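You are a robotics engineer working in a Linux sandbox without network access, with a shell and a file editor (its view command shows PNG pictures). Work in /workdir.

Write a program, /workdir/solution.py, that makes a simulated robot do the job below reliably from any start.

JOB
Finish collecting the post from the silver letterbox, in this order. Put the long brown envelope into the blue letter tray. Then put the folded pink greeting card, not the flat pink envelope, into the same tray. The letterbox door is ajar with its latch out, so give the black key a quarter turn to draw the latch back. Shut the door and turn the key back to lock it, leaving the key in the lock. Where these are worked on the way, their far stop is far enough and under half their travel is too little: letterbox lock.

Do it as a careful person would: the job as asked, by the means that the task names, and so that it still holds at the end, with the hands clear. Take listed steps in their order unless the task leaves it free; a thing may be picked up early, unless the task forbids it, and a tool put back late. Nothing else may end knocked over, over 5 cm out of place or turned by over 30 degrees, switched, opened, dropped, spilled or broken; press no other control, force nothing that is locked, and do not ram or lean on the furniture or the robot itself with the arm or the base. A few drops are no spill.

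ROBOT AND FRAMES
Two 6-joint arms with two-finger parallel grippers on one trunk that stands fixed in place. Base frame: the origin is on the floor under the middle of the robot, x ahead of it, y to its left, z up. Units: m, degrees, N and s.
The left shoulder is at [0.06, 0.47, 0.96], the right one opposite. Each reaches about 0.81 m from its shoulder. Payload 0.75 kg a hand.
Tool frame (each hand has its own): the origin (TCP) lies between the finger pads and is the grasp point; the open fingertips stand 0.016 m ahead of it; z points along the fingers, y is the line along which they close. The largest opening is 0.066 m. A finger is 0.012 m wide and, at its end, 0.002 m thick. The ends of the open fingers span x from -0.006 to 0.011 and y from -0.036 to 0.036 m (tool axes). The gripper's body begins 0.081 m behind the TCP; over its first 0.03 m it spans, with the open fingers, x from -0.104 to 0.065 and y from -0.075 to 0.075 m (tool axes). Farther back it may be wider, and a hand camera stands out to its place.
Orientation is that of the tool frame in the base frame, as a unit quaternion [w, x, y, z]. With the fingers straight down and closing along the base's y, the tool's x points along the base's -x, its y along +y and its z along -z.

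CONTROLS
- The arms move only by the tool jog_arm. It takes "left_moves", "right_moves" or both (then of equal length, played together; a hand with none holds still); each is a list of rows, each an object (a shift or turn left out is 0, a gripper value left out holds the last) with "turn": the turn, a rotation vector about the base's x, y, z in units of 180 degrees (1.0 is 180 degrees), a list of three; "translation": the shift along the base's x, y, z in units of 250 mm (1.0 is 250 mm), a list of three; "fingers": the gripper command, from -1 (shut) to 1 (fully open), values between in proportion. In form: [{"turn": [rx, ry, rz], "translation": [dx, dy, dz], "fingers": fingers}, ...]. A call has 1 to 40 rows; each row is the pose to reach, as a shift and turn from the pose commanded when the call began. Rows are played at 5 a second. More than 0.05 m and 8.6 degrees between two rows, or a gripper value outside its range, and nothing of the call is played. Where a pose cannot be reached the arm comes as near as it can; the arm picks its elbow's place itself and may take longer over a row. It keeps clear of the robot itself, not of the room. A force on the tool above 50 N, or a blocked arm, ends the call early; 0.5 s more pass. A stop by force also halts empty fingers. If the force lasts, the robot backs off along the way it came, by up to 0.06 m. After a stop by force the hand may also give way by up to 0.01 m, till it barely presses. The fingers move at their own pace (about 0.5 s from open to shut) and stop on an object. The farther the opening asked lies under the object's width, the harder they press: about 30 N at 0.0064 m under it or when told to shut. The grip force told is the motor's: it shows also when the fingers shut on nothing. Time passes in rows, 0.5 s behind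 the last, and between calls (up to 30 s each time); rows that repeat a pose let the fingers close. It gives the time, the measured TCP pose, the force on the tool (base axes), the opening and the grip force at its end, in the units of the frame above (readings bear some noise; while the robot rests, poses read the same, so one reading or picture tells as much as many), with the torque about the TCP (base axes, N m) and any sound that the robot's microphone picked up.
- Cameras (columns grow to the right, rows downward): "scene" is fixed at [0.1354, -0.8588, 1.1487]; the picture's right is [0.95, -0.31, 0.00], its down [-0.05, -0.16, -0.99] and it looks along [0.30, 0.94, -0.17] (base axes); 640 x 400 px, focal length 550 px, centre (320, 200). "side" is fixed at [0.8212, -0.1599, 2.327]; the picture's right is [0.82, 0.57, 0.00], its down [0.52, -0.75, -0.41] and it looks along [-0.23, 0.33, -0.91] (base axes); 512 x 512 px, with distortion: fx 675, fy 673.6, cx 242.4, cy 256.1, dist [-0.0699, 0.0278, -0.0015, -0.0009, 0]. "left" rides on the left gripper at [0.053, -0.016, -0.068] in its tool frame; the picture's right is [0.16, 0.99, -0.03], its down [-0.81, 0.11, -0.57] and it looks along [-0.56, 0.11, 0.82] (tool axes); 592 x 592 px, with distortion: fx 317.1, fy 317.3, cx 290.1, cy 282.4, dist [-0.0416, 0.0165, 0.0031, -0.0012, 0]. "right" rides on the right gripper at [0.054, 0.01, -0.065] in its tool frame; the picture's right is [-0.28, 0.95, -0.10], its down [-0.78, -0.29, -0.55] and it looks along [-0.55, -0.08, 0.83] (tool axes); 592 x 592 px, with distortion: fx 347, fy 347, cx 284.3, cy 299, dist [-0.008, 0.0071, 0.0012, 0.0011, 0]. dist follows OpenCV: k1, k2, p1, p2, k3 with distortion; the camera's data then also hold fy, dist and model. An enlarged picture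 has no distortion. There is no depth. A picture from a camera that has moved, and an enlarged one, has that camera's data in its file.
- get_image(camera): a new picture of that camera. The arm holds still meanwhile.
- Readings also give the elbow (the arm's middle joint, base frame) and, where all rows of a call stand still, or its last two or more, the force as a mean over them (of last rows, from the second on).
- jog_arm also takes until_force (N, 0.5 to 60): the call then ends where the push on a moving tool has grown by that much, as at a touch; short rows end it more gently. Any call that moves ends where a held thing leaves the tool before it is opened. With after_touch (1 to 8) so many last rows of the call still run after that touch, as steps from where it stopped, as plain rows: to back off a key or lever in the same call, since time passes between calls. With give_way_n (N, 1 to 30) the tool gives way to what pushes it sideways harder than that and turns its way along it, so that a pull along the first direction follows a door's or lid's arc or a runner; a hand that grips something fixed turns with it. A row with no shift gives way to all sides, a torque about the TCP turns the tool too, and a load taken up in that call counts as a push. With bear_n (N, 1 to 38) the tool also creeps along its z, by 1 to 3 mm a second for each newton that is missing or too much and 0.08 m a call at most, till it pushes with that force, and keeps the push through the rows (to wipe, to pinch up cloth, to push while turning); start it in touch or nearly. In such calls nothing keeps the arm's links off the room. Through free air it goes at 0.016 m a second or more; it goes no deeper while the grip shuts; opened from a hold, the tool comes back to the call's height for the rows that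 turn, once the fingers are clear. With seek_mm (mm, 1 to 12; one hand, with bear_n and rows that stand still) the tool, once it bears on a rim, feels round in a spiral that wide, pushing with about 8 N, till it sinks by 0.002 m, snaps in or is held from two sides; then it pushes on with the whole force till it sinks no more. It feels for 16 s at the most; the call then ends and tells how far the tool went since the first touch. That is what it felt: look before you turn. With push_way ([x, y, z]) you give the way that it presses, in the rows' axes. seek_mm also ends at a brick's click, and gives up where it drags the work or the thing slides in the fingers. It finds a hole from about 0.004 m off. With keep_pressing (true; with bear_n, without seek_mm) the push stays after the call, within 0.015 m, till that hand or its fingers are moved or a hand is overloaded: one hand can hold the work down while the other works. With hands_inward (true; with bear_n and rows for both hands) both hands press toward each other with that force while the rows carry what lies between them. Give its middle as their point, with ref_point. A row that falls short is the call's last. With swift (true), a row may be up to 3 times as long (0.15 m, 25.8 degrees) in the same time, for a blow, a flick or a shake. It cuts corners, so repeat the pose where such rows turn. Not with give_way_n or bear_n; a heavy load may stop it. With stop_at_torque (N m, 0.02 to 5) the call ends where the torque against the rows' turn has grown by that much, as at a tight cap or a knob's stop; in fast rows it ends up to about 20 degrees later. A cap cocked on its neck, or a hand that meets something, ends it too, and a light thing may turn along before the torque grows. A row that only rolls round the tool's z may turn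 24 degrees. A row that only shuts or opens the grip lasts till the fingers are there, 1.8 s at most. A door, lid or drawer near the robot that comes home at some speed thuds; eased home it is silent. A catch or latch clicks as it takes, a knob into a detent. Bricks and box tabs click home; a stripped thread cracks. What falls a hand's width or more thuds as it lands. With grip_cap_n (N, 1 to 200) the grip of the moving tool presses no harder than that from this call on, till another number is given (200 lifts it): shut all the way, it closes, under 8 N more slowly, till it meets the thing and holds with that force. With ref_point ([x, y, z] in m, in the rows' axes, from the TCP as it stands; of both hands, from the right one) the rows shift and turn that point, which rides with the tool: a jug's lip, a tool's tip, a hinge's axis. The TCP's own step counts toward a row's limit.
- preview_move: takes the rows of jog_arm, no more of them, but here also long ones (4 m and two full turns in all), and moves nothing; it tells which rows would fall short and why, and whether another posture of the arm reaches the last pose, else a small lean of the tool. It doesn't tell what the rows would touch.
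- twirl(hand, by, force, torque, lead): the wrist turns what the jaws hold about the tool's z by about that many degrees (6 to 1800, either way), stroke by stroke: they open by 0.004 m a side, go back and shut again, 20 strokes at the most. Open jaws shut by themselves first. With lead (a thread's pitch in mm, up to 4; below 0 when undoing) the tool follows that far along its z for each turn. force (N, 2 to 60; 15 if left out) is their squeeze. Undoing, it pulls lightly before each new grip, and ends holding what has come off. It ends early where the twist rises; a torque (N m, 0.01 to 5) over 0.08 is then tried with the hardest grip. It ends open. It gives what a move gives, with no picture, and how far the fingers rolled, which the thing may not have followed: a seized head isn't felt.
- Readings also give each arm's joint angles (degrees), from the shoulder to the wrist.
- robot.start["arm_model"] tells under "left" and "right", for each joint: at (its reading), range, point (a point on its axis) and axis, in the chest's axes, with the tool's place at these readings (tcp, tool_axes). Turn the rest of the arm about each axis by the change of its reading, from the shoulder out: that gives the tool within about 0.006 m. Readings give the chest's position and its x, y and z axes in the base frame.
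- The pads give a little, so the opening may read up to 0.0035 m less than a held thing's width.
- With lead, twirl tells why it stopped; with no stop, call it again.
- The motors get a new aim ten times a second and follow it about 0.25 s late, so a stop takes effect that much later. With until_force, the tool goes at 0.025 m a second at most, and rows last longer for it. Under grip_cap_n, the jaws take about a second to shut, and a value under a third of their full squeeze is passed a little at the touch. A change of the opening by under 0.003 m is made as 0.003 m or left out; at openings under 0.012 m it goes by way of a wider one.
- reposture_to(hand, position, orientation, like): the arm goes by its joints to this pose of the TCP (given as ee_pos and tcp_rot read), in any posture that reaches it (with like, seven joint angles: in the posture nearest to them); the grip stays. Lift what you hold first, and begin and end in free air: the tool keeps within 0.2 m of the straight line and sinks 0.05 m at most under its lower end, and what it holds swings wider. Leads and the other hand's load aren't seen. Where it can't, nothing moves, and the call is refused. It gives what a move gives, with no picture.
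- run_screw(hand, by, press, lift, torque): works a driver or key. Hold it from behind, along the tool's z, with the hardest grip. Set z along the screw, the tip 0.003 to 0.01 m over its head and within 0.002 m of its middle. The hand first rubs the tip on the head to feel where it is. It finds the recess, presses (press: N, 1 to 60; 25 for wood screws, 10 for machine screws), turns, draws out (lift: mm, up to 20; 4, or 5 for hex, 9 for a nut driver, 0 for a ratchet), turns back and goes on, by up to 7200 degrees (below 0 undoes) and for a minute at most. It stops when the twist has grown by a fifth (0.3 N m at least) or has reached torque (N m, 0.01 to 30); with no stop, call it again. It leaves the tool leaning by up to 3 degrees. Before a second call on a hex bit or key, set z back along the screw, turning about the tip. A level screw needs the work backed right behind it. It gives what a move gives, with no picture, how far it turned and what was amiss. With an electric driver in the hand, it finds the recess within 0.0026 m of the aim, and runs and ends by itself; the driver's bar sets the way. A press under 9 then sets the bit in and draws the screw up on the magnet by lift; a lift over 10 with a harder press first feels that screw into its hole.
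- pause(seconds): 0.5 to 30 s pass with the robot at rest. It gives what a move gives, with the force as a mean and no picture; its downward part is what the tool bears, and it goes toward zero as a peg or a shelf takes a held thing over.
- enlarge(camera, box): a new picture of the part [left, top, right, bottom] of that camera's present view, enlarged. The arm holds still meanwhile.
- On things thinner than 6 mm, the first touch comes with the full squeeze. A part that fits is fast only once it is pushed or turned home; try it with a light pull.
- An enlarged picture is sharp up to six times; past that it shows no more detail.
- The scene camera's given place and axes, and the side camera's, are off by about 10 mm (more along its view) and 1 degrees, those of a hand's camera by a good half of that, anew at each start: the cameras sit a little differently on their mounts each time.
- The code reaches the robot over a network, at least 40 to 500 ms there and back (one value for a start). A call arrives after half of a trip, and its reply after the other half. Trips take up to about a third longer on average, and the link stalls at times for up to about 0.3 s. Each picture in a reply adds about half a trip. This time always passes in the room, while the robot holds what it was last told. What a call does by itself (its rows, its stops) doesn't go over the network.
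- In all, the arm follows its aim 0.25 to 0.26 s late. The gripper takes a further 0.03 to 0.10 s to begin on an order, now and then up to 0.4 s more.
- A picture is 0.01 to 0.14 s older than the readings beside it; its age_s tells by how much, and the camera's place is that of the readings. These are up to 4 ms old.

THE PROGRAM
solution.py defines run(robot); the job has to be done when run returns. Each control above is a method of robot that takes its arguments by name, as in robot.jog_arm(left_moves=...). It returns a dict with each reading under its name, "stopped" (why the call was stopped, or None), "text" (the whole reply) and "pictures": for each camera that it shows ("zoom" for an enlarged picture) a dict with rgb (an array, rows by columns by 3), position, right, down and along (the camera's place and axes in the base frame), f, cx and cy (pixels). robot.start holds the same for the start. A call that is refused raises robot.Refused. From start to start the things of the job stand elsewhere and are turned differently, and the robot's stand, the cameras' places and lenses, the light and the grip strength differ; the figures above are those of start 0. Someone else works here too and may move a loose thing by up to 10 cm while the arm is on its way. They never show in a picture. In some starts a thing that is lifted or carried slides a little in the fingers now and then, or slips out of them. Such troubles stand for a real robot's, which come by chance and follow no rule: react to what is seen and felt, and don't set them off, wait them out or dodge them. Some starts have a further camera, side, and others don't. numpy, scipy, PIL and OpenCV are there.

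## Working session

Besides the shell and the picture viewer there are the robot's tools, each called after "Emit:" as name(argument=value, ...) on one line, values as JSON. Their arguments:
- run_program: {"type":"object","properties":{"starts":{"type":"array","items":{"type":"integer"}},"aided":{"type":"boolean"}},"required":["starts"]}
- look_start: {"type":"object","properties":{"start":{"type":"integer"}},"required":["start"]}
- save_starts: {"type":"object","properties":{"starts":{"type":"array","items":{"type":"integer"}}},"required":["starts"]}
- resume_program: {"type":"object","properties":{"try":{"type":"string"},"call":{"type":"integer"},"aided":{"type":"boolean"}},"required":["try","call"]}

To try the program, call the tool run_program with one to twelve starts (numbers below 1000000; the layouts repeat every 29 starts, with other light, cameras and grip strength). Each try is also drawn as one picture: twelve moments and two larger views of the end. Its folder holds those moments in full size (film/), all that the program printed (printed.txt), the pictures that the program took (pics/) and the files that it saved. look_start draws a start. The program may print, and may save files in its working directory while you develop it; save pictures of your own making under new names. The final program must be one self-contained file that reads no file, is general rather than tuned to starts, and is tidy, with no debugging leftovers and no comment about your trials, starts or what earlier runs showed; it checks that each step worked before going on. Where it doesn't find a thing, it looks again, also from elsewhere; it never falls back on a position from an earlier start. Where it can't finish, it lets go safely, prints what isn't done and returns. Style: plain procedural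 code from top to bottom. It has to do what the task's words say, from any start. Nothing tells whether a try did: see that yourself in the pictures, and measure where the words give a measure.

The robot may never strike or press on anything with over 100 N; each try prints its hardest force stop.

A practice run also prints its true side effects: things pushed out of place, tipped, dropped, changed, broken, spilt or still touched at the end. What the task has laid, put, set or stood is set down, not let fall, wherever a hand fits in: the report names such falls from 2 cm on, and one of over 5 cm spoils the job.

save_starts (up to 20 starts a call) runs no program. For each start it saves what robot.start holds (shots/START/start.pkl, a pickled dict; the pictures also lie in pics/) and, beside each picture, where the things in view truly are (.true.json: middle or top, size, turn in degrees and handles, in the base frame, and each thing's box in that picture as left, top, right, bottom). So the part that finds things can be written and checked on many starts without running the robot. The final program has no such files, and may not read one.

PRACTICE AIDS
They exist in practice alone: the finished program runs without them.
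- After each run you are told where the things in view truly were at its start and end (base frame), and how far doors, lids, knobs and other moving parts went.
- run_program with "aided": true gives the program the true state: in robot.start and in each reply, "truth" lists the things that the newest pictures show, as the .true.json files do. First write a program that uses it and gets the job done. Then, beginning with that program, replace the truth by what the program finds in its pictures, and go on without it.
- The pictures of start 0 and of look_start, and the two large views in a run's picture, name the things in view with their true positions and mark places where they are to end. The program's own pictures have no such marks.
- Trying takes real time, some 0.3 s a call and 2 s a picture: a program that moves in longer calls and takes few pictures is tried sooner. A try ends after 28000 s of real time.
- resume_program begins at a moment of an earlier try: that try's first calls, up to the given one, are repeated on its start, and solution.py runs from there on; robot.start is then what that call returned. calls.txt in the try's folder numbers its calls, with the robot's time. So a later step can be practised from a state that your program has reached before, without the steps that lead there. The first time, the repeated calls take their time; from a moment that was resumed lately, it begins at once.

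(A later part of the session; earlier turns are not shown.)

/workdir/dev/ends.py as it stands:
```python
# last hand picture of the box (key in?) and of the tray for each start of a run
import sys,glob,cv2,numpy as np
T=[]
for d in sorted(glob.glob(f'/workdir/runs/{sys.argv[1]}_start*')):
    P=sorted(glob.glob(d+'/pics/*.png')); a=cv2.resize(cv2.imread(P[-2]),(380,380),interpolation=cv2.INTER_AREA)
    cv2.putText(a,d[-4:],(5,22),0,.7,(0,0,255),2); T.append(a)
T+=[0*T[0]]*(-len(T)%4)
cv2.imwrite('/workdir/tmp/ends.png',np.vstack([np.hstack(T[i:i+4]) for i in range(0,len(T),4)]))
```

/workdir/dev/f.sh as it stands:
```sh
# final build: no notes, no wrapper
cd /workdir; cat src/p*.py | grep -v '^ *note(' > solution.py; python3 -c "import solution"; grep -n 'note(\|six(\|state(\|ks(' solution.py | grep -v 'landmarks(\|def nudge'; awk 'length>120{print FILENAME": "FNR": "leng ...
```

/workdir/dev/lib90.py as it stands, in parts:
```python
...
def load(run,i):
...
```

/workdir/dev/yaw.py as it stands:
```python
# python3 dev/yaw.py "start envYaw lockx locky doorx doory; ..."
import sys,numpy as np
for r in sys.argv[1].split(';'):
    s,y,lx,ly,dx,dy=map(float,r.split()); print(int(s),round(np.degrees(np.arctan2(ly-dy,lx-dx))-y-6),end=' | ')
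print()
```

Emit:
run_program(starts=[6146,6159,6175,6135,6168], aided=true)

```text
start 6146: the program ran to its end; ended at 303 s after 128 calls; force stops 0; side effects: none; picture: runs/102_start6146/film.png
truly, at the start (base frame, m): brown envelope middle [0.448, 0.499, 0.957], turned -46.0 degrees; in tray middle [0.153, 0.638, 0.71], turned 79.0 degrees; greeting card middle [0.493, 0.233, 0.75], turned 78.0 degrees; letterbox lock middle [0.426, 0.368, 0.815], turned to 0.0 degrees (shut 0.0, open 90.0); letterbox door middle [0.4, 0.425, 0.81], turned to 25.0 degrees (shut 0.0, open 112.0); black key middle [0.41, 0.37, 0.815], turned 19.0 degrees; letterbox middle [0.46, 0.473, 0.818], turned -46.0 degrees; kitchen roll middle [0.478, 0.655, 0.781], turned -168.0 degrees
truly, at the end (base frame, m): brown envelope middle [0.155, 0.68, 0.684], turned -11.0 degrees; in tray middle [0.153, 0.638, 0.71], turned 79.0 degrees; greeting card middle [0.128, 0.616, 0.71], turned -175.0 degrees; letterbox lock middle [0.483, 0.402, 0.815], turned to 0.1 degrees (shut 0.0, open 90.0); letterbox door middle [0.434, 0.442, 0.81], turned to 0.2 degrees (shut 0.0, open 112.0); letterbox middle [0.464, 0.472, 0.818], turned -45.0 degrees
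truly, parts that move: letterbox lock turns from 0 (shut) to 90 (open) degrees: 0 at the start, 0 to 90 on the way, 0.1 at the end; letterbox door turns from 0 (shut) to 112 (open) degrees: 25 at the start, -0 to 25 on the way, 0.2 at the end

start 6159: the program ran to its end; ended at 287 s after 131 calls; force stops 0; side effects: none; picture: runs/102_start6159/film.png
truly, at the start (base frame, m): brown envelope middle [0.451, 0.504, 0.971], turned -46.0 degrees; in tray middle [0.126, 0.671, 0.722], turned 59.0 degrees; greeting card middle [0.302, 0.224, 0.762], turned -99.0 degrees; letterbox lock middle [0.429, 0.371, 0.828], turned to 0.0 degrees (shut 0.0, open 90.0); letterbox door middle [0.402, 0.429, 0.823], turned to 25.0 degrees (shut 0.0, open 112.0); black key middle [0.413, 0.373, 0.828], turned 19.0 degrees; letterbox middle [0.463, 0.478, 0.831], turned -46.0 degrees
truly, at the end (base frame, m): brown envelope middle [0.172, 0.665, 0.695], turned -41.0 degrees; in tray middle [0.127, 0.669, 0.722], turned 59.0 degrees; greeting card middle [0.125, 0.679, 0.723], turned 30.0 degrees; letterbox lock middle [0.483, 0.408, 0.828], turned to 0.1 degrees (shut 0.0, open 90.0); letterbox door middle [0.43, 0.444, 0.823], turned to 0.0 degrees (shut 0.0, open 112.0); letterbox middle [0.457, 0.477, 0.831], turned -40.0 degrees; black key middle [0.468, 0.401, 0.828], turned 51.0 degrees
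truly, parts that move: letterbox lock turns from 0 (shut) to 90 (open) degrees: 0 at the start, 0 to 90 on the way, 0.1 at the end; letterbox door turns from 0 (shut) to 112 (open) degrees: 25 at the start, -0 to 25 on the way, 0 at the end

start 6175: the program ran to its end; ended at 313 s after 132 calls; force stops 0; side effects: none; picture: runs/102_start6175/film.png
truly, at the start (base frame, m): brown envelope middle [0.448, 0.499, 0.957], turned -46.0 degrees; in tray middle [0.153, 0.638, 0.71], turned 79.0 degrees; greeting card middle [0.493, 0.233, 0.75], turned 78.0 degrees; letterbox lock middle [0.426, 0.368, 0.815], turned to 0.0 degrees (shut 0.0, open 90.0); letterbox door middle [0.4, 0.425, 0.81], turned to 25.0 degrees (shut 0.0, open 112.0); black key middle [0.41, 0.37, 0.815], turned 19.0 degrees; letterbox middle [0.46, 0.473, 0.818], turned -46.0 degrees
truly, at the end (base frame, m): brown envelope middle [0.159, 0.679, 0.684], turned -11.0 degrees; in tray middle [0.153, 0.638, 0.71], turned 79.0 degrees; greeting card middle [0.108, 0.615, 0.711], turned -13.0 degrees; letterbox lock middle [0.483, 0.405, 0.815], turned to 0.0 degrees (shut 0.0, open 90.0); letterbox door middle [0.433, 0.444, 0.81], turned to 0.0 degrees (shut 0.0, open 112.0); letterbox middle [0.462, 0.475, 0.818], turned -44.0 degrees
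truly, parts that move: letterbox lock turns from 0 (shut) to 90 (open) degrees: 0 at the start, 0 to 90 on the way, 0 at the end; letterbox door turns from 0 (shut) to 112 (open) degrees: 25 at the start, -0 to 25 on the way, 0 at the end; letter scale tare button slides from 0 (shut) to 2 (open) mm: -0 at the start, -0 to -0 on the way, -0 at the end

start 6135: the program ran to its end; ended at 306 s after 124 calls; force stops 0; side effects: none; picture: runs/102_start6135/film.png
truly, at the start (base frame, m): brown envelope middle [0.462, 0.457, 0.961], turned -47.0 degrees; in tray middle [0.18, 0.657, 0.712], turned -161.0 degrees; greeting card middle [0.444, 0.121, 0.751], turned -46.0 degrees; letterbox lock middle [0.438, 0.324, 0.817], turned to 0.0 degrees (shut 0.0, open 90.0); letterbox door middle [0.412, 0.383, 0.812], turned to 25.0 degrees (shut 0.0, open 112.0); black key middle [0.421, 0.327, 0.817], turned 18.0 degrees; letterbox middle [0.474, 0.43, 0.82], turned -47.0 degrees
truly, at the end (base frame, m): brown envelope middle [0.205, 0.641, 0.685], turned -73.0 degrees; in tray middle [0.18, 0.657, 0.712], turned -161.0 degrees; greeting card middle [0.163, 0.662, 0.712], turned -165.0 degrees; letterbox lock middle [0.492, 0.36, 0.817], turned to 0.0 degrees (shut 0.0, open 90.0); letterbox door middle [0.441, 0.399, 0.812], turned to -0.0 degrees (shut 0.0, open 112.0)
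truly, parts that move: letterbox lock turns from 0 (shut) to 90 (open) degrees: 0 at the start, 0 to 90 on the way, 0 at the end; letterbox door turns from 0 (shut) to 112 (open) degrees: 25 at the start, -0 to 25 on the way, -0 at the end

start 6168: the program ran to its end; ended at 299 s after 131 calls; force stops 0; side effects: none; picture: runs/102_start6168/film.png
truly, at the start (base frame, m): brown envelope middle [0.455, 0.5, 0.986], turned -43.0 degrees; in tray middle [0.181, 0.651, 0.732], turned -55.0 degrees; greeting card middle [0.426, 0.215, 0.773], turned -37.0 degrees; letterbox lock middle [0.44, 0.363, 0.84], turned to 0.0 degrees (shut 0.0, open 90.0); letterbox door middle [0.41, 0.421, 0.835], turned to 25.0 degrees (shut 0.0, open 112.0); black key middle [0.423, 0.365, 0.84], turned 22.0 degrees; letterbox middle [0.469, 0.473, 0.843], turned -43.0 degrees
truly, at the end (base frame, m): brown envelope middle [0.195, 0.712, 0.705], turned 34.0 degrees; in tray middle [0.181, 0.651, 0.732], turned -55.0 degrees; greeting card middle [0.194, 0.695, 0.733], turned -89.0 degrees; letterbox lock middle [0.505, 0.405, 0.84], turned to 0.0 degrees (shut 0.0, open 90.0); letterbox door middle [0.45, 0.441, 0.835], turned to 0.2 degrees (shut 0.0, open 112.0); letterbox middle [0.477, 0.475, 0.843], turned -39.0 degrees; black key middle [0.489, 0.398, 0.84], turned 51.0 degrees
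truly, parts that move: letterbox lock turns from 0 (shut) to 90 (open) degrees: 0 at the start, 0 to 90 on the way, 0 at the end; letterbox door turns from 0 (shut) to 112 (open) degrees: 25 at the start, -0 to 25 on the way, 0.2 at the end
```

```bash
cd /workdir; cp final_090.py solution.py; R=$(ls runs | grep start6175 | tail -1 | cut -c1-3); python3 dev/g.py $R | cut -c1-260; cd dev; sed -i "s#glob.glob('/workdir/runs/08\[4-9\]\*_start\*/log.pkl')+glob.glob('/workdir/runs/09\[29\]_start#glob.glob('/workdir/runs/'+sys.argv[1]+'_start#" a81.py; python3 a81.py $R | tail -1
```

```text
6135/16  19El 43Clddddddd 72P 86K 107K | box 3mm +3 -3,0 t2
6146/27  19El 42Cl 69P 70A 85K 107K | box 4mm +1 -3,0 t2
6159/11  19El 41Cl 73P 88K 110K | box 6mm +7 -2,0 t2
6168/20  19El 43Cl 69P 83K 99A 110K | box 8mm +4 -2,0 t2
6175/27  19El 35chi37 41chi53 47Cl 80P 96K 115K | box 2mm +3 -2,0 t2
16: s4 62/63/19 | 27: s1 24/25/34 | 11: s0 27/33/44 | 20: s3 40/33/19 | 27: s0 34/36/44
```

```bash
cd /workdir; grep -n 'door 0\.' runs/102_start6135/notes.txt | head -9 | cut -c1-60; python3 - <<'E'
import cv2,glob,numpy as np,pickle
L=pickle.load(open('runs/102_start6135/log.pkl','rb'))
G=[e['call'] for e in L if e['kind']=='get_image']
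c=[e['call'] for e in L if e['kind']=='note' and e['text'].startswith('door')][0]
F=[f for f in sorted(glob.glob('runs/102_start6135/pics/*.png')) if '/000_' not in f]
k=G.index(c); cv2.imwrite('tmp/a.png',np.hstack([cv2.resize(cv2.imread(f),(420,420)) for f in F[k:k+2]]))
for e in L:
    if e['kind']=='get_image' and e['call'] in G[k:k+2]: print(e['arms']['left']['read'].round())
E
```

```text
45:69 door 0.0 [0, 0, 0, 0, 0, 0]
46:69 door 0.19 [140, 118, -18, -33, 12, -44]
47:69 door 0.16 [133, 104, -8, -6, 4, -8]
48:69 door 0.14 [142, 115, -20, -16, 10, -22]
49:69 door 0.14 [150, 121, -28, -16, 12, -22]
50:69 door 0.0 [165, 137, -50, -19, 23, -53]
51:69 door 0.23 [29, -40, -2, 3, -8, 28]
52:72 door 0.89 [9, -7, -5, 0, 0, 0]
60:79 door 0.9 [1, 0, -6, 0, 0, 0]
[ -73.  -10.  132. -104.  -85.  -67.]
[-51.   6.  89.  31. 122.  -6.]
```

View /workdir/tmp/a.png

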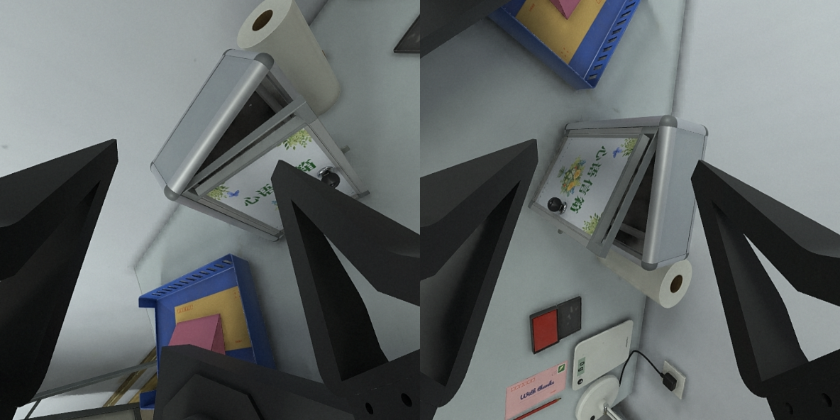

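```bash
cd /workdir; sh dev/f.sh && cp solution.py final_103.py && cp -r src src_103; python3 -m pyflakes solution.py 2>/dev/null
```

```text
1847 solution.py
```

Emit:
run_program(starts=[6206,6207,6208,6209,6210,6211,6212,6213,6214,6215,6216,6217])

```text
start 6206: the program ran to its end; ended at 239 s after 112 calls; force stops 0; side effects: none; picture: runs/103_start6206/film.png
truly, at the start (base frame, m): brown envelope middle [0.563, 0.387, 0.968], turned -44.0 degrees; in tray middle [0.408, 0.649, 0.718], turned 127.0 degrees; greeting card middle [0.486, 0.051, 0.758], turned 110.0 degrees; letterbox lock middle [0.546, 0.252, 0.824], turned to 0.0 degrees (shut 0.0, open 90.0); letterbox door middle [0.517, 0.31, 0.819], turned to 25.0 degrees (shut 0.0, open 112.0); letterbox middle [0.577, 0.36, 0.827], turned -44.0 degrees; black key middle [0.529, 0.254, 0.824], turned 21.0 degrees
truly, at the end (base frame, m): brown envelope middle [0.443, 0.643, 0.691], turned 36.0 degrees; in tray middle [0.408, 0.649, 0.718], turned 127.0 degrees; greeting card middle [0.408, 0.678, 0.718], turned -48.0 degrees; letterbox lock middle [0.598, 0.292, 0.824], turned to 0.1 degrees (shut 0.0, open 90.0); letterbox door middle [0.545, 0.33, 0.819], turned to 0.0 degrees (shut 0.0, open 112.0)
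truly, parts that move: letterbox lock turns from 0 (shut) to 90 (open) degrees: 0 at the start, 0 to 90 on the way, 0.1 at the end; letterbox door turns from 0 (shut) to 112 (open) degrees: 25 at the start, -0 to 25 on the way, 0 at the end

start 6207: the program ran to its end; ended at 338 s after 145 calls; force stops 0; side effects: none; picture: runs/103_start6207/film.png
truly, at the start (base frame, m): brown envelope middle [0.663, -0.139, 1.042], turned -96.0 degrees; in tray middle [0.472, 0.234, 0.773], turned 60.0 degrees; greeting card middle [0.384, -0.302, 0.817], turned -13.0 degrees; letterbox lock middle [0.538, -0.215, 0.887], turned to 0.0 degrees (shut 0.0, open 90.0); letterbox door middle [0.567, -0.152, 0.882], turned to 25.0 degrees (shut 0.0, open 112.0); black key middle [0.528, -0.2, 0.887], turned -31.0 degrees; letterbox middle [0.649, -0.169, 0.891], turned -96.0 degrees
truly, at the end (base frame, m): brown envelope middle [0.51, 0.212, 0.744], turned -40.0 degrees; in tray middle [0.472, 0.234, 0.773], turned 60.0 degrees; greeting card middle [0.44, 0.231, 0.774], turned 40.0 degrees; letterbox lock middle [0.616, -0.237, 0.887], turned to 0.1 degrees (shut 0.0, open 90.0); letterbox door middle [0.61, -0.168, 0.882], turned to 0.1 degrees (shut 0.0, open 112.0)
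truly, parts that move: letterbox lock turns from 0 (shut) to 90 (open) degrees: 0 at the start, 0 to 90 on the way, 0.1 at the end; letterbox door turns from 0 (shut) to 112 (open) degrees: 25 at the start, -0 to 25 on the way, 0.1 at the end

start 6208: the program ran to its end; ended at 335 s after 147 calls; force stops 0; side effects: none; picture: runs/103_start6208/film.png
truly, at the start (base frame, m): brown envelope middle [0.435, 0.487, 0.975], turned -48.0 degrees; in tray middle [0.148, 0.662, 0.725], turned 143.0 degrees; greeting card middle [0.309, 0.054, 0.765], turned -90.0 degrees; letterbox door middle [0.383, 0.413, 0.826], turned to 25.0 degrees (shut 0.0, open 112.0); letterbox middle [0.446, 0.459, 0.834], turned -48.0 degrees; black key middle [0.391, 0.357, 0.831], turned 17.0 degrees
truly, at the end (base frame, m): brown envelope middle [0.1, 0.677, 0.698], turned -128.0 degrees; in tray middle [0.148, 0.662, 0.725], turned 143.0 degrees; greeting card middle [0.156, 0.649, 0.725], turned 156.0 degrees; letterbox lock middle [0.464, 0.388, 0.831], turned to 0.0 degrees (shut 0.0, open 90.0); letterbox door middle [0.415, 0.431, 0.826], turned to 0.0 degrees (shut 0.0, open 112.0); letterbox middle [0.447, 0.46, 0.834], turned -48.0 degrees; black key middle [0.448, 0.383, 0.831], turned 45.0 degrees
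truly, parts that move: letterbox door turns from 0 (shut) to 112 (open) degrees: 25 at the start, -0 to 25 on the way, 0 at the end; letterbox lock turns from 0 (shut) to 90 (open) degrees: 0 at the start, 0 to 90 on the way, 0 at the end

start 6209: the program ran to its end; ended at 307 s after 134 calls; force stops 0; side effects: none; picture: runs/103_start6209/film.png
truly, at the start (base frame, m): brown envelope middle [0.361, 0.642, 1.054], turned -41.0 degrees; in tray middle [0.08, 0.86, 0.785], turned 129.0 degrees; greeting card middle [0.458, 0.184, 0.828], turned -38.0 degrees; letterbox lock middle [0.353, 0.496, 0.899], turned to 0.0 degrees (shut 0.0, open 90.0); letterbox door middle [0.318, 0.556, 0.894], turned to 25.0 degrees (shut 0.0, open 112.0); black key middle [0.335, 0.496, 0.899], turned 24.0 degrees; letterbox middle [0.378, 0.614, 0.902], turned -41.0 degrees
truly, at the end (base frame, m): brown envelope middle [0.1, 0.865, 0.756], turned 24.0 degrees; in tray middle [0.08, 0.86, 0.785], turned 129.0 degrees; greeting card middle [0.107, 0.887, 0.785], turned -48.0 degrees; letterbox lock middle [0.417, 0.545, 0.899], turned to 0.1 degrees (shut 0.0, open 90.0); letterbox door middle [0.357, 0.581, 0.894], turned to 0.0 degrees (shut 0.0, open 112.0); black key middle [0.4, 0.537, 0.899], turned 54.0 degrees; letterbox middle [0.384, 0.618, 0.902], turned -37.0 degrees
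truly, parts that move: letterbox lock turns from 0 (shut) to 90 (open) degrees: 0 at the start, 0 to 90 on the way, 0.1 at the end; letterbox door turns from 0 (shut) to 112 (open) degrees: 25 at the start, -0 to 25 on the way, 0 at the end; top drawer slides from 0 (shut) to 393 (open) mm: 0 at the start, 0 to 0 on the way, 0 at the end

start 6210: the program ran to its end; ended at 411 s after 197 calls; force stops 0; side effects: none; picture: runs/103_start6210/film.png
truly, at the start (base frame, m): brown envelope middle [0.651, 0.073, 0.984], turned -88.0 degrees; in tray middle [0.555, 0.415, 0.731], turned 137.0 degrees; greeting card middle [0.47, -0.213, 0.772], turned 74.0 degrees; letterbox lock middle [0.544, -0.013, 0.838], turned to 0.0 degrees (shut 0.0, open 90.0); letterbox door middle [0.563, 0.05, 0.833], turned to 25.0 degrees (shut 0.0, open 112.0); black key middle [0.533, 0.001, 0.838], turned -23.0 degrees
truly, at the end (base frame, m): brown envelope middle [0.578, 0.438, 0.704], turned 47.0 degrees; in tray middle [0.555, 0.415, 0.731], turned 137.0 degrees; greeting card middle [0.588, 0.416, 0.732], turned 102.0 degrees; letterbox lock middle [0.619, -0.018, 0.838], turned to 0.1 degrees (shut 0.0, open 90.0); letterbox door middle [0.608, 0.046, 0.833], turned to 0.0 degrees (shut 0.0, open 112.0)
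truly, parts that move: letterbox lock turns from 0 (shut) to 90 (open) degrees: 0 at the start, 0 to 90 on the way, 0.1 at the end; letterbox door turns from 0 (shut) to 112 (open) degrees: 25 at the start, -0 to 25 on the way, 0 at the end; letter scale tare button slides from 0 (shut) to 2 (open) mm: -0 at the start, -0 to -0 on the way, -0 at the end

start 6211: the program ran to its end; ended at 349 s after 155 calls; force stops 0; side effects: none; picture: runs/103_start6211/film.png
truly, at the start (base frame, m): brown envelope middle [0.66, 0.051, 0.965], turned -87.0 degrees; in tray middle [0.394, 0.347, 0.715], turned -154.0 degrees; greeting card middle [0.489, -0.204, 0.755], turned 130.0 degrees; letterbox lock middle [0.556, -0.035, 0.821], turned to 0.0 degrees (shut 0.0, open 90.0); letterbox door middle [0.574, 0.027, 0.816], turned to 25.0 degrees (shut 0.0, open 112.0); black key middle [0.545, -0.023, 0.821], turned -22.0 degrees
truly, at the end (base frame, m): brown envelope middle [0.394, 0.307, 0.688], turned -83.0 degrees; in tray middle [0.393, 0.347, 0.715], turned -154.0 degrees; greeting card middle [0.382, 0.341, 0.716], turned 8.0 degrees; letterbox lock middle [0.628, -0.041, 0.821], turned to 0.0 degrees (shut 0.0, open 90.0); letterbox door middle [0.611, 0.021, 0.816], turned to 0.2 degrees (shut 0.0, open 112.0)
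truly, parts that move: letterbox lock turns from 0 (shut) to 90 (open) degrees: 0 at the start, 0 to 90 on the way, 0 at the end; letterbox door turns from 0 (shut) to 112 (open) degrees: 25 at the start, -0 to 25 on the way, 0.2 at the end; cabinet door turns from 0 (shut) to 115 (open) degrees: 0 at the start, 0 to 0 on the way, 0 at the end; letter scale tare button slides from 0 (shut) to 2 (open) mm: -0 at the start, -0 to -0 on the way, -0 at the end

start 6212: the program ran to its end; ended at 287 s after 127 calls; force stops 0; side effects: none; picture: runs/103_start6212/film.png
truly, at the start (base frame, m): brown envelope middle [0.506, -0.494, 0.988], turned -141.0 degrees; in tray middle [0.652, -0.117, 0.734], turned 48.0 degrees; greeting card middle [0.263, -0.233, 0.775], turned -167.0 degrees; letterbox lock middle [0.372, -0.462, 0.842], turned to 0.0 degrees (shut 0.0, open 90.0); letterbox door middle [0.433, -0.439, 0.837], turned to 25.0 degrees (shut 0.0, open 112.0); black key middle [0.376, -0.445, 0.842], turned -76.0 degrees
truly, at the end (base frame, m): brown envelope middle [0.664, -0.147, 0.707], turned -34.0 degrees; in tray middle [0.644, -0.119, 0.734], turned 50.0 degrees; greeting card middle [0.672, -0.108, 0.735], turned 89.0 degrees; letterbox door middle [0.459, -0.471, 0.837], turned to 0.1 degrees (shut 0.0, open 112.0); black key middle [0.411, -0.503, 0.842], turned -47.0 degrees; letterbox middle [0.489, -0.502, 0.845], turned -137.0 degrees
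truly, parts that move: letterbox lock turns from 0 (shut) to 90 (open) degrees: 0 at the start, 0 to 90 on the way, 0.1 at the end; letterbox door turns from 0 (shut) to 112 (open) degrees: 25 at the start, -0 to 25 on the way, 0.1 at the end; cabinet door turns from 0 (shut) to 115 (open) degrees: 0 at the start, 0 to 0 on the way, 0 at the end

start 6213: the program ran to its end; ended at 384 s after 161 calls; force stops 0; side effects: none; picture: runs/103_start6213/film.png
truly, at the start (base frame, m): brown envelope middle [0.617, 0.094, 0.929], turned -85.0 degrees; in tray middle [0.424, 0.383, 0.69], turned -68.0 degrees; greeting card middle [0.399, -0.038, 0.728], turned -110.0 degrees; letterbox lock middle [0.521, 0.008, 0.792], turned to 0.0 degrees (shut 0.0, open 90.0); letterbox door middle [0.536, 0.068, 0.787], turned to 25.0 degrees (shut 0.0, open 112.0); black key middle [0.51, 0.019, 0.791], turned -20.0 degrees; letterbox middle [0.611, 0.068, 0.795], turned -85.0 degrees
truly, at the end (base frame, m): brown envelope middle [0.431, 0.384, 0.664], turned 21.0 degrees; in tray middle [0.424, 0.383, 0.69], turned -68.0 degrees; greeting card middle [0.462, 0.376, 0.691], turned 95.0 degrees; letterbox lock middle [0.61, 0.027, 0.791], turned to 2.8 degrees (shut 0.0, open 90.0); letterbox door middle [0.578, 0.08, 0.787], turned to 0.0 degrees (shut 0.0, open 112.0)
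truly, parts that move: letterbox lock turns from 0 (shut) to 90 (open) degrees: 0 at the start, 0 to 90 on the way, 2.8 at the end; letterbox door turns from 0 (shut) to 112 (open) degrees: 25 at the start, -0 to 25 on the way, 0 at the end; cabinet door turns from 0 (shut) to 115 (open) degrees: 0 at the start, 0 to 0 on the way, 0 at the end

start 6214: the program ran to its end; ended at 334 s after 148 calls; force stops 0; side effects: none; picture: runs/103_start6214/film.png
truly, at the start (base frame, m): brown envelope middle [0.627, 0.026, 0.953], turned -89.0 degrees; in tray middle [0.432, 0.325, 0.71], turned 92.0 degrees; greeting card middle [0.384, -0.348, 0.749], turned -126.0 degrees; letterbox lock middle [0.523, -0.055, 0.813], turned to 0.0 degrees (shut 0.0, open 90.0); letterbox door middle [0.542, 0.005, 0.808], turned to 25.0 degrees (shut 0.0, open 112.0); black key middle [0.512, -0.042, 0.813], turned -24.0 degrees; letterbox middle [0.618, -0.001, 0.816], turned -89.0 degrees
truly, at the end (base frame, m): brown envelope middle [0.461, 0.306, 0.684], turned -1.0 degrees; in tray middle [0.432, 0.325, 0.71], turned 92.0 degrees; greeting card middle [0.478, 0.308, 0.71], turned -108.0 degrees; letterbox lock middle [0.59, -0.064, 0.813], turned to 0.0 degrees (shut 0.0, open 90.0); letterbox door middle [0.578, -0.002, 0.808], turned to 0.2 degrees (shut 0.0, open 112.0)
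truly, parts that move: letterbox lock turns from 0 (shut) to 90 (open) degrees: 0 at the start, 0 to 90 on the way, 0 at the end; letterbox door turns from 0 (shut) to 112 (open) degrees: 25 at the start, -0 to 25 on the way, 0.2 at the end; letter scale tare button slides from 0 (shut) to 2 (open) mm: -0 at the start, -0 to -0 on the way, -0 at the end; top drawer slides from 0 (shut) to 356 (open) mm: 0 at the start, 0 to 0 on the way, 0 at the end

start 6215: the program ran to its end; ended at 282 s after 128 calls; force stops 0; side effects: none; picture: runs/103_start6215/film.png
truly, at the start (base frame, m): brown envelope middle [0.626, 0.03, 0.943], turned -90.0 degrees; in tray middle [0.419, 0.305, 0.701], turned -82.0 degrees; greeting card middle [0.412, -0.146, 0.74], turned -32.0 degrees; letterbox lock middle [0.521, -0.048, 0.804], turned to 0.0 degrees (shut 0.0, open 90.0); letterbox door middle [0.542, 0.011, 0.799], turned to 25.0 degrees (shut 0.0, open 112.0); black key middle [0.511, -0.035, 0.803], turned -25.0 degrees; letterbox middle [0.617, 0.004, 0.806], turned -90.0 degrees
truly, at the end (base frame, m): brown envelope middle [0.467, 0.299, 0.675], turned 8.0 degrees; in tray middle [0.42, 0.305, 0.701], turned -82.0 degrees; greeting card middle [0.437, 0.333, 0.701], turned -59.0 degrees; letterbox lock middle [0.598, -0.058, 0.804], turned to 0.1 degrees (shut 0.0, open 90.0); letterbox door middle [0.587, 0.004, 0.799], turned to 0.2 degrees (shut 0.0, open 112.0)
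truly, parts that move: letterbox lock turns from 0 (shut) to 90 (open) degrees: 0 at the start, 0 to 90 on the way, 0.1 at the end; letterbox door turns from 0 (shut) to 112 (open) degrees: 25 at the start, -0 to 25 on the way, 0.2 at the end

start 6216: the program ran to its end; ended at 314 s after 130 calls; force stops 0; side effects: none; picture: runs/103_start6216/film.png
truly, at the start (base frame, m): brown envelope middle [0.483, 0.452, 0.94], turned -50.0 degrees; in tray middle [0.161, 0.649, 0.7], turned 159.0 degrees; greeting card middle [0.267, 0.201, 0.738], turned -93.0 degrees; letterbox lock middle [0.454, 0.326, 0.802], turned to 0.0 degrees (shut 0.0, open 90.0); letterbox door middle [0.431, 0.384, 0.797], turned to 25.0 degrees (shut 0.0, open 112.0); black key middle [0.438, 0.329, 0.801], turned 15.0 degrees; letterbox middle [0.493, 0.426, 0.805], turned -50.0 degrees
truly, at the end (base frame, m): brown envelope middle [0.146, 0.618, 0.674], turned -114.0 degrees; in tray middle [0.161, 0.649, 0.7], turned 159.0 degrees; greeting card middle [0.183, 0.676, 0.7], turned 156.0 degrees; letterbox lock middle [0.511, 0.357, 0.802], turned to 0.0 degrees (shut 0.0, open 90.0); letterbox door middle [0.463, 0.396, 0.797], turned to 0.0 degrees (shut 0.0, open 112.0)
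truly, parts that move: letterbox lock turns from 0 (shut) to 90 (open) degrees: 0 at the start, 0 to 90 on the way, 0 at the end; letterbox door turns from 0 (shut) to 112 (open) degrees: 25 at the start, -0 to 25 on the way, 0 at the end

start 6217: the program ran to its end; ended at 328 s after 132 calls; force stops 0; side effects: none; picture: runs/103_start6217/film.png
truly, at the start (base frame, m): brown envelope middle [0.451, 0.504, 0.971], turned -46.0 degrees; in tray middle [0.126, 0.671, 0.722], turned 59.0 degrees; greeting card middle [0.302, 0.224, 0.762], turned -99.0 degrees; letterbox lock middle [0.429, 0.371, 0.828], turned to 0.0 degrees (shut 0.0, open 90.0); letterbox door middle [0.402, 0.429, 0.823], turned to 25.0 degrees (shut 0.0, open 112.0); letterbox middle [0.463, 0.478, 0.831], turned -46.0 degrees; black key middle [0.413, 0.373, 0.828], turned 19.0 degrees; kitchen roll middle [0.639, 0.518, 0.796], turned -127.0 degrees
truly, at the end (base frame, m): brown envelope middle [0.137, 0.717, 0.695], turned -33.0 degrees; in tray middle [0.126, 0.671, 0.722], turned 59.0 degrees; greeting card middle [0.119, 0.656, 0.722], turned 164.0 degrees; letterbox lock middle [0.489, 0.41, 0.828], turned to 0.0 degrees (shut 0.0, open 90.0); letterbox door middle [0.438, 0.449, 0.823], turned to 0.0 degrees (shut 0.0, open 112.0); letterbox middle [0.468, 0.48, 0.831], turned -44.0 degrees; black key middle [0.473, 0.403, 0.828], turned 47.0 degrees
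truly, parts that move: letterbox lock turns from 0 (shut) to 90 (open) degrees: 0 at the start, 0 to 90 on the way, 0 at the end; letterbox door turns from 0 (shut) to 112 (open) degrees: 25 at the start, -0 to 25 on the way, 0 at the end
```

```bash
cd /workdir; cmp solution.py final_103.py; for d in runs/103_start*; do echo "$d: $(cat $d/printed.txt | tr '\n' ' ' | cut -c1-200)"; done | grep -v ': $'; python3 dev/yaw.py "6206 -44 0.598 0.292 0.545 0.33; 6207 -96 0.616 -0.237 0.61 -0.168; 6208 -48 0.464 0.388 0.415 0.431; 6209 -41 0.417 0.545 0.357 0.581; 6210 -88 0.619 -0.018 0.608 0.046; 6211 -87 0.628 -0.041 0.611 0.021; 6213 -85 0.61 0.027 0.578 0.08; 6214 -89 0.59 -0.064 0.578 -0.002; 6215 -90 0.598 -0.058 0.587 0.004; 6216 -50 0.511 0.357 0.463 0.396; 6217 -46 0.489 0.41 0.438 0.449"; python3 dev/ends.py 103; python3 -c "
import cv2;i=cv2.imread('tmp/ends.png');cv2.imwrite('tmp/ends.png',cv2.resize(i,None,fx=.6,fy=.6,interpolation=cv2.INTER_AREA))"
```

```text
6206 2 | 6207 5 | 6208 1 | 6209 4 | 6210 2 | 6211 6 | 6213 20 | 6214 4 | 6215 4 | 6216 5 | 6217 3 | 
```

View /workdir/tmp/ends.png

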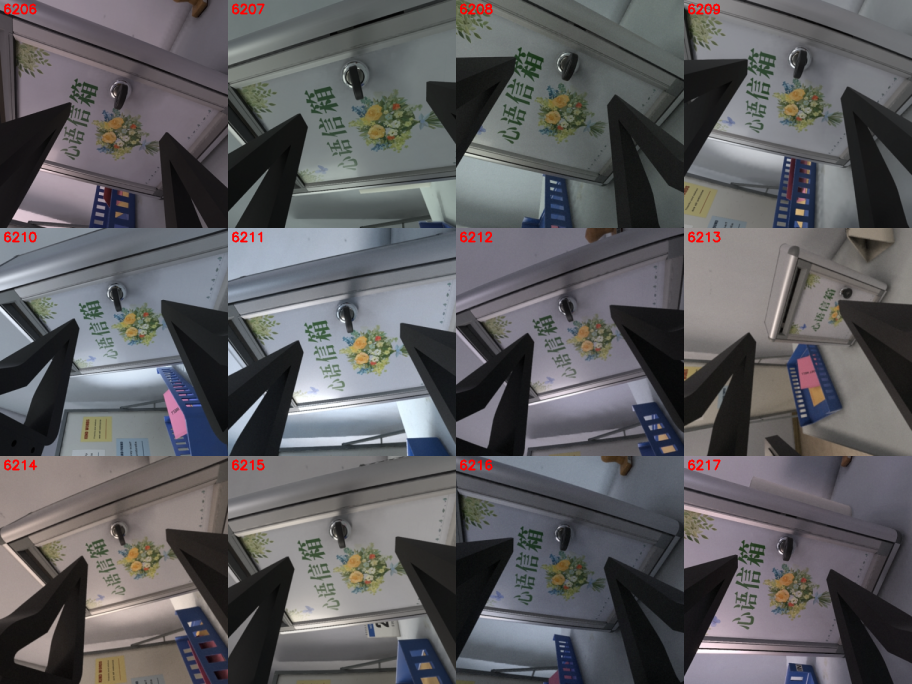

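View /workdir/runs/103_start6210/film.png

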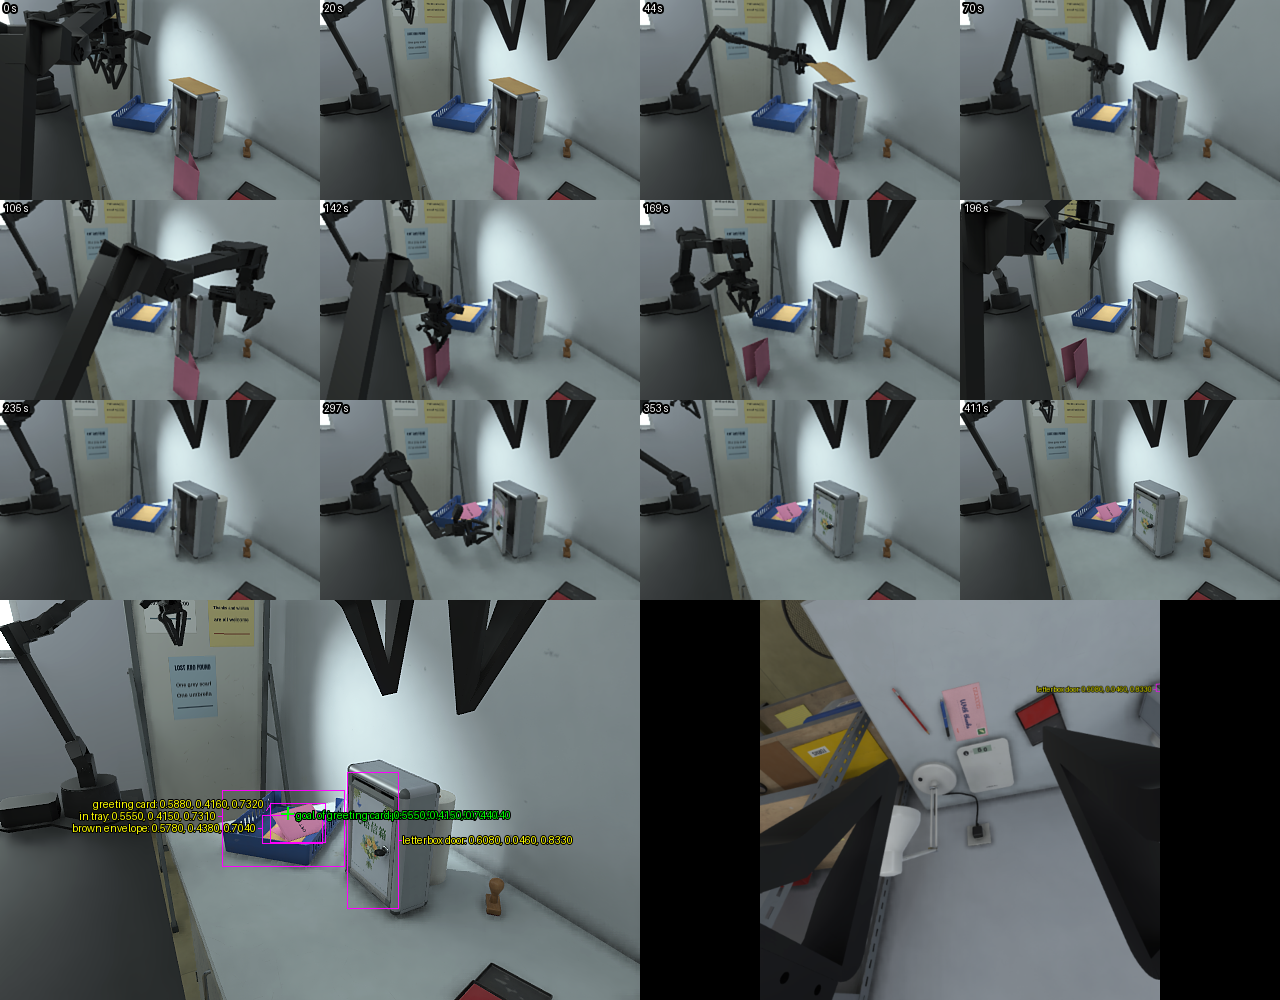

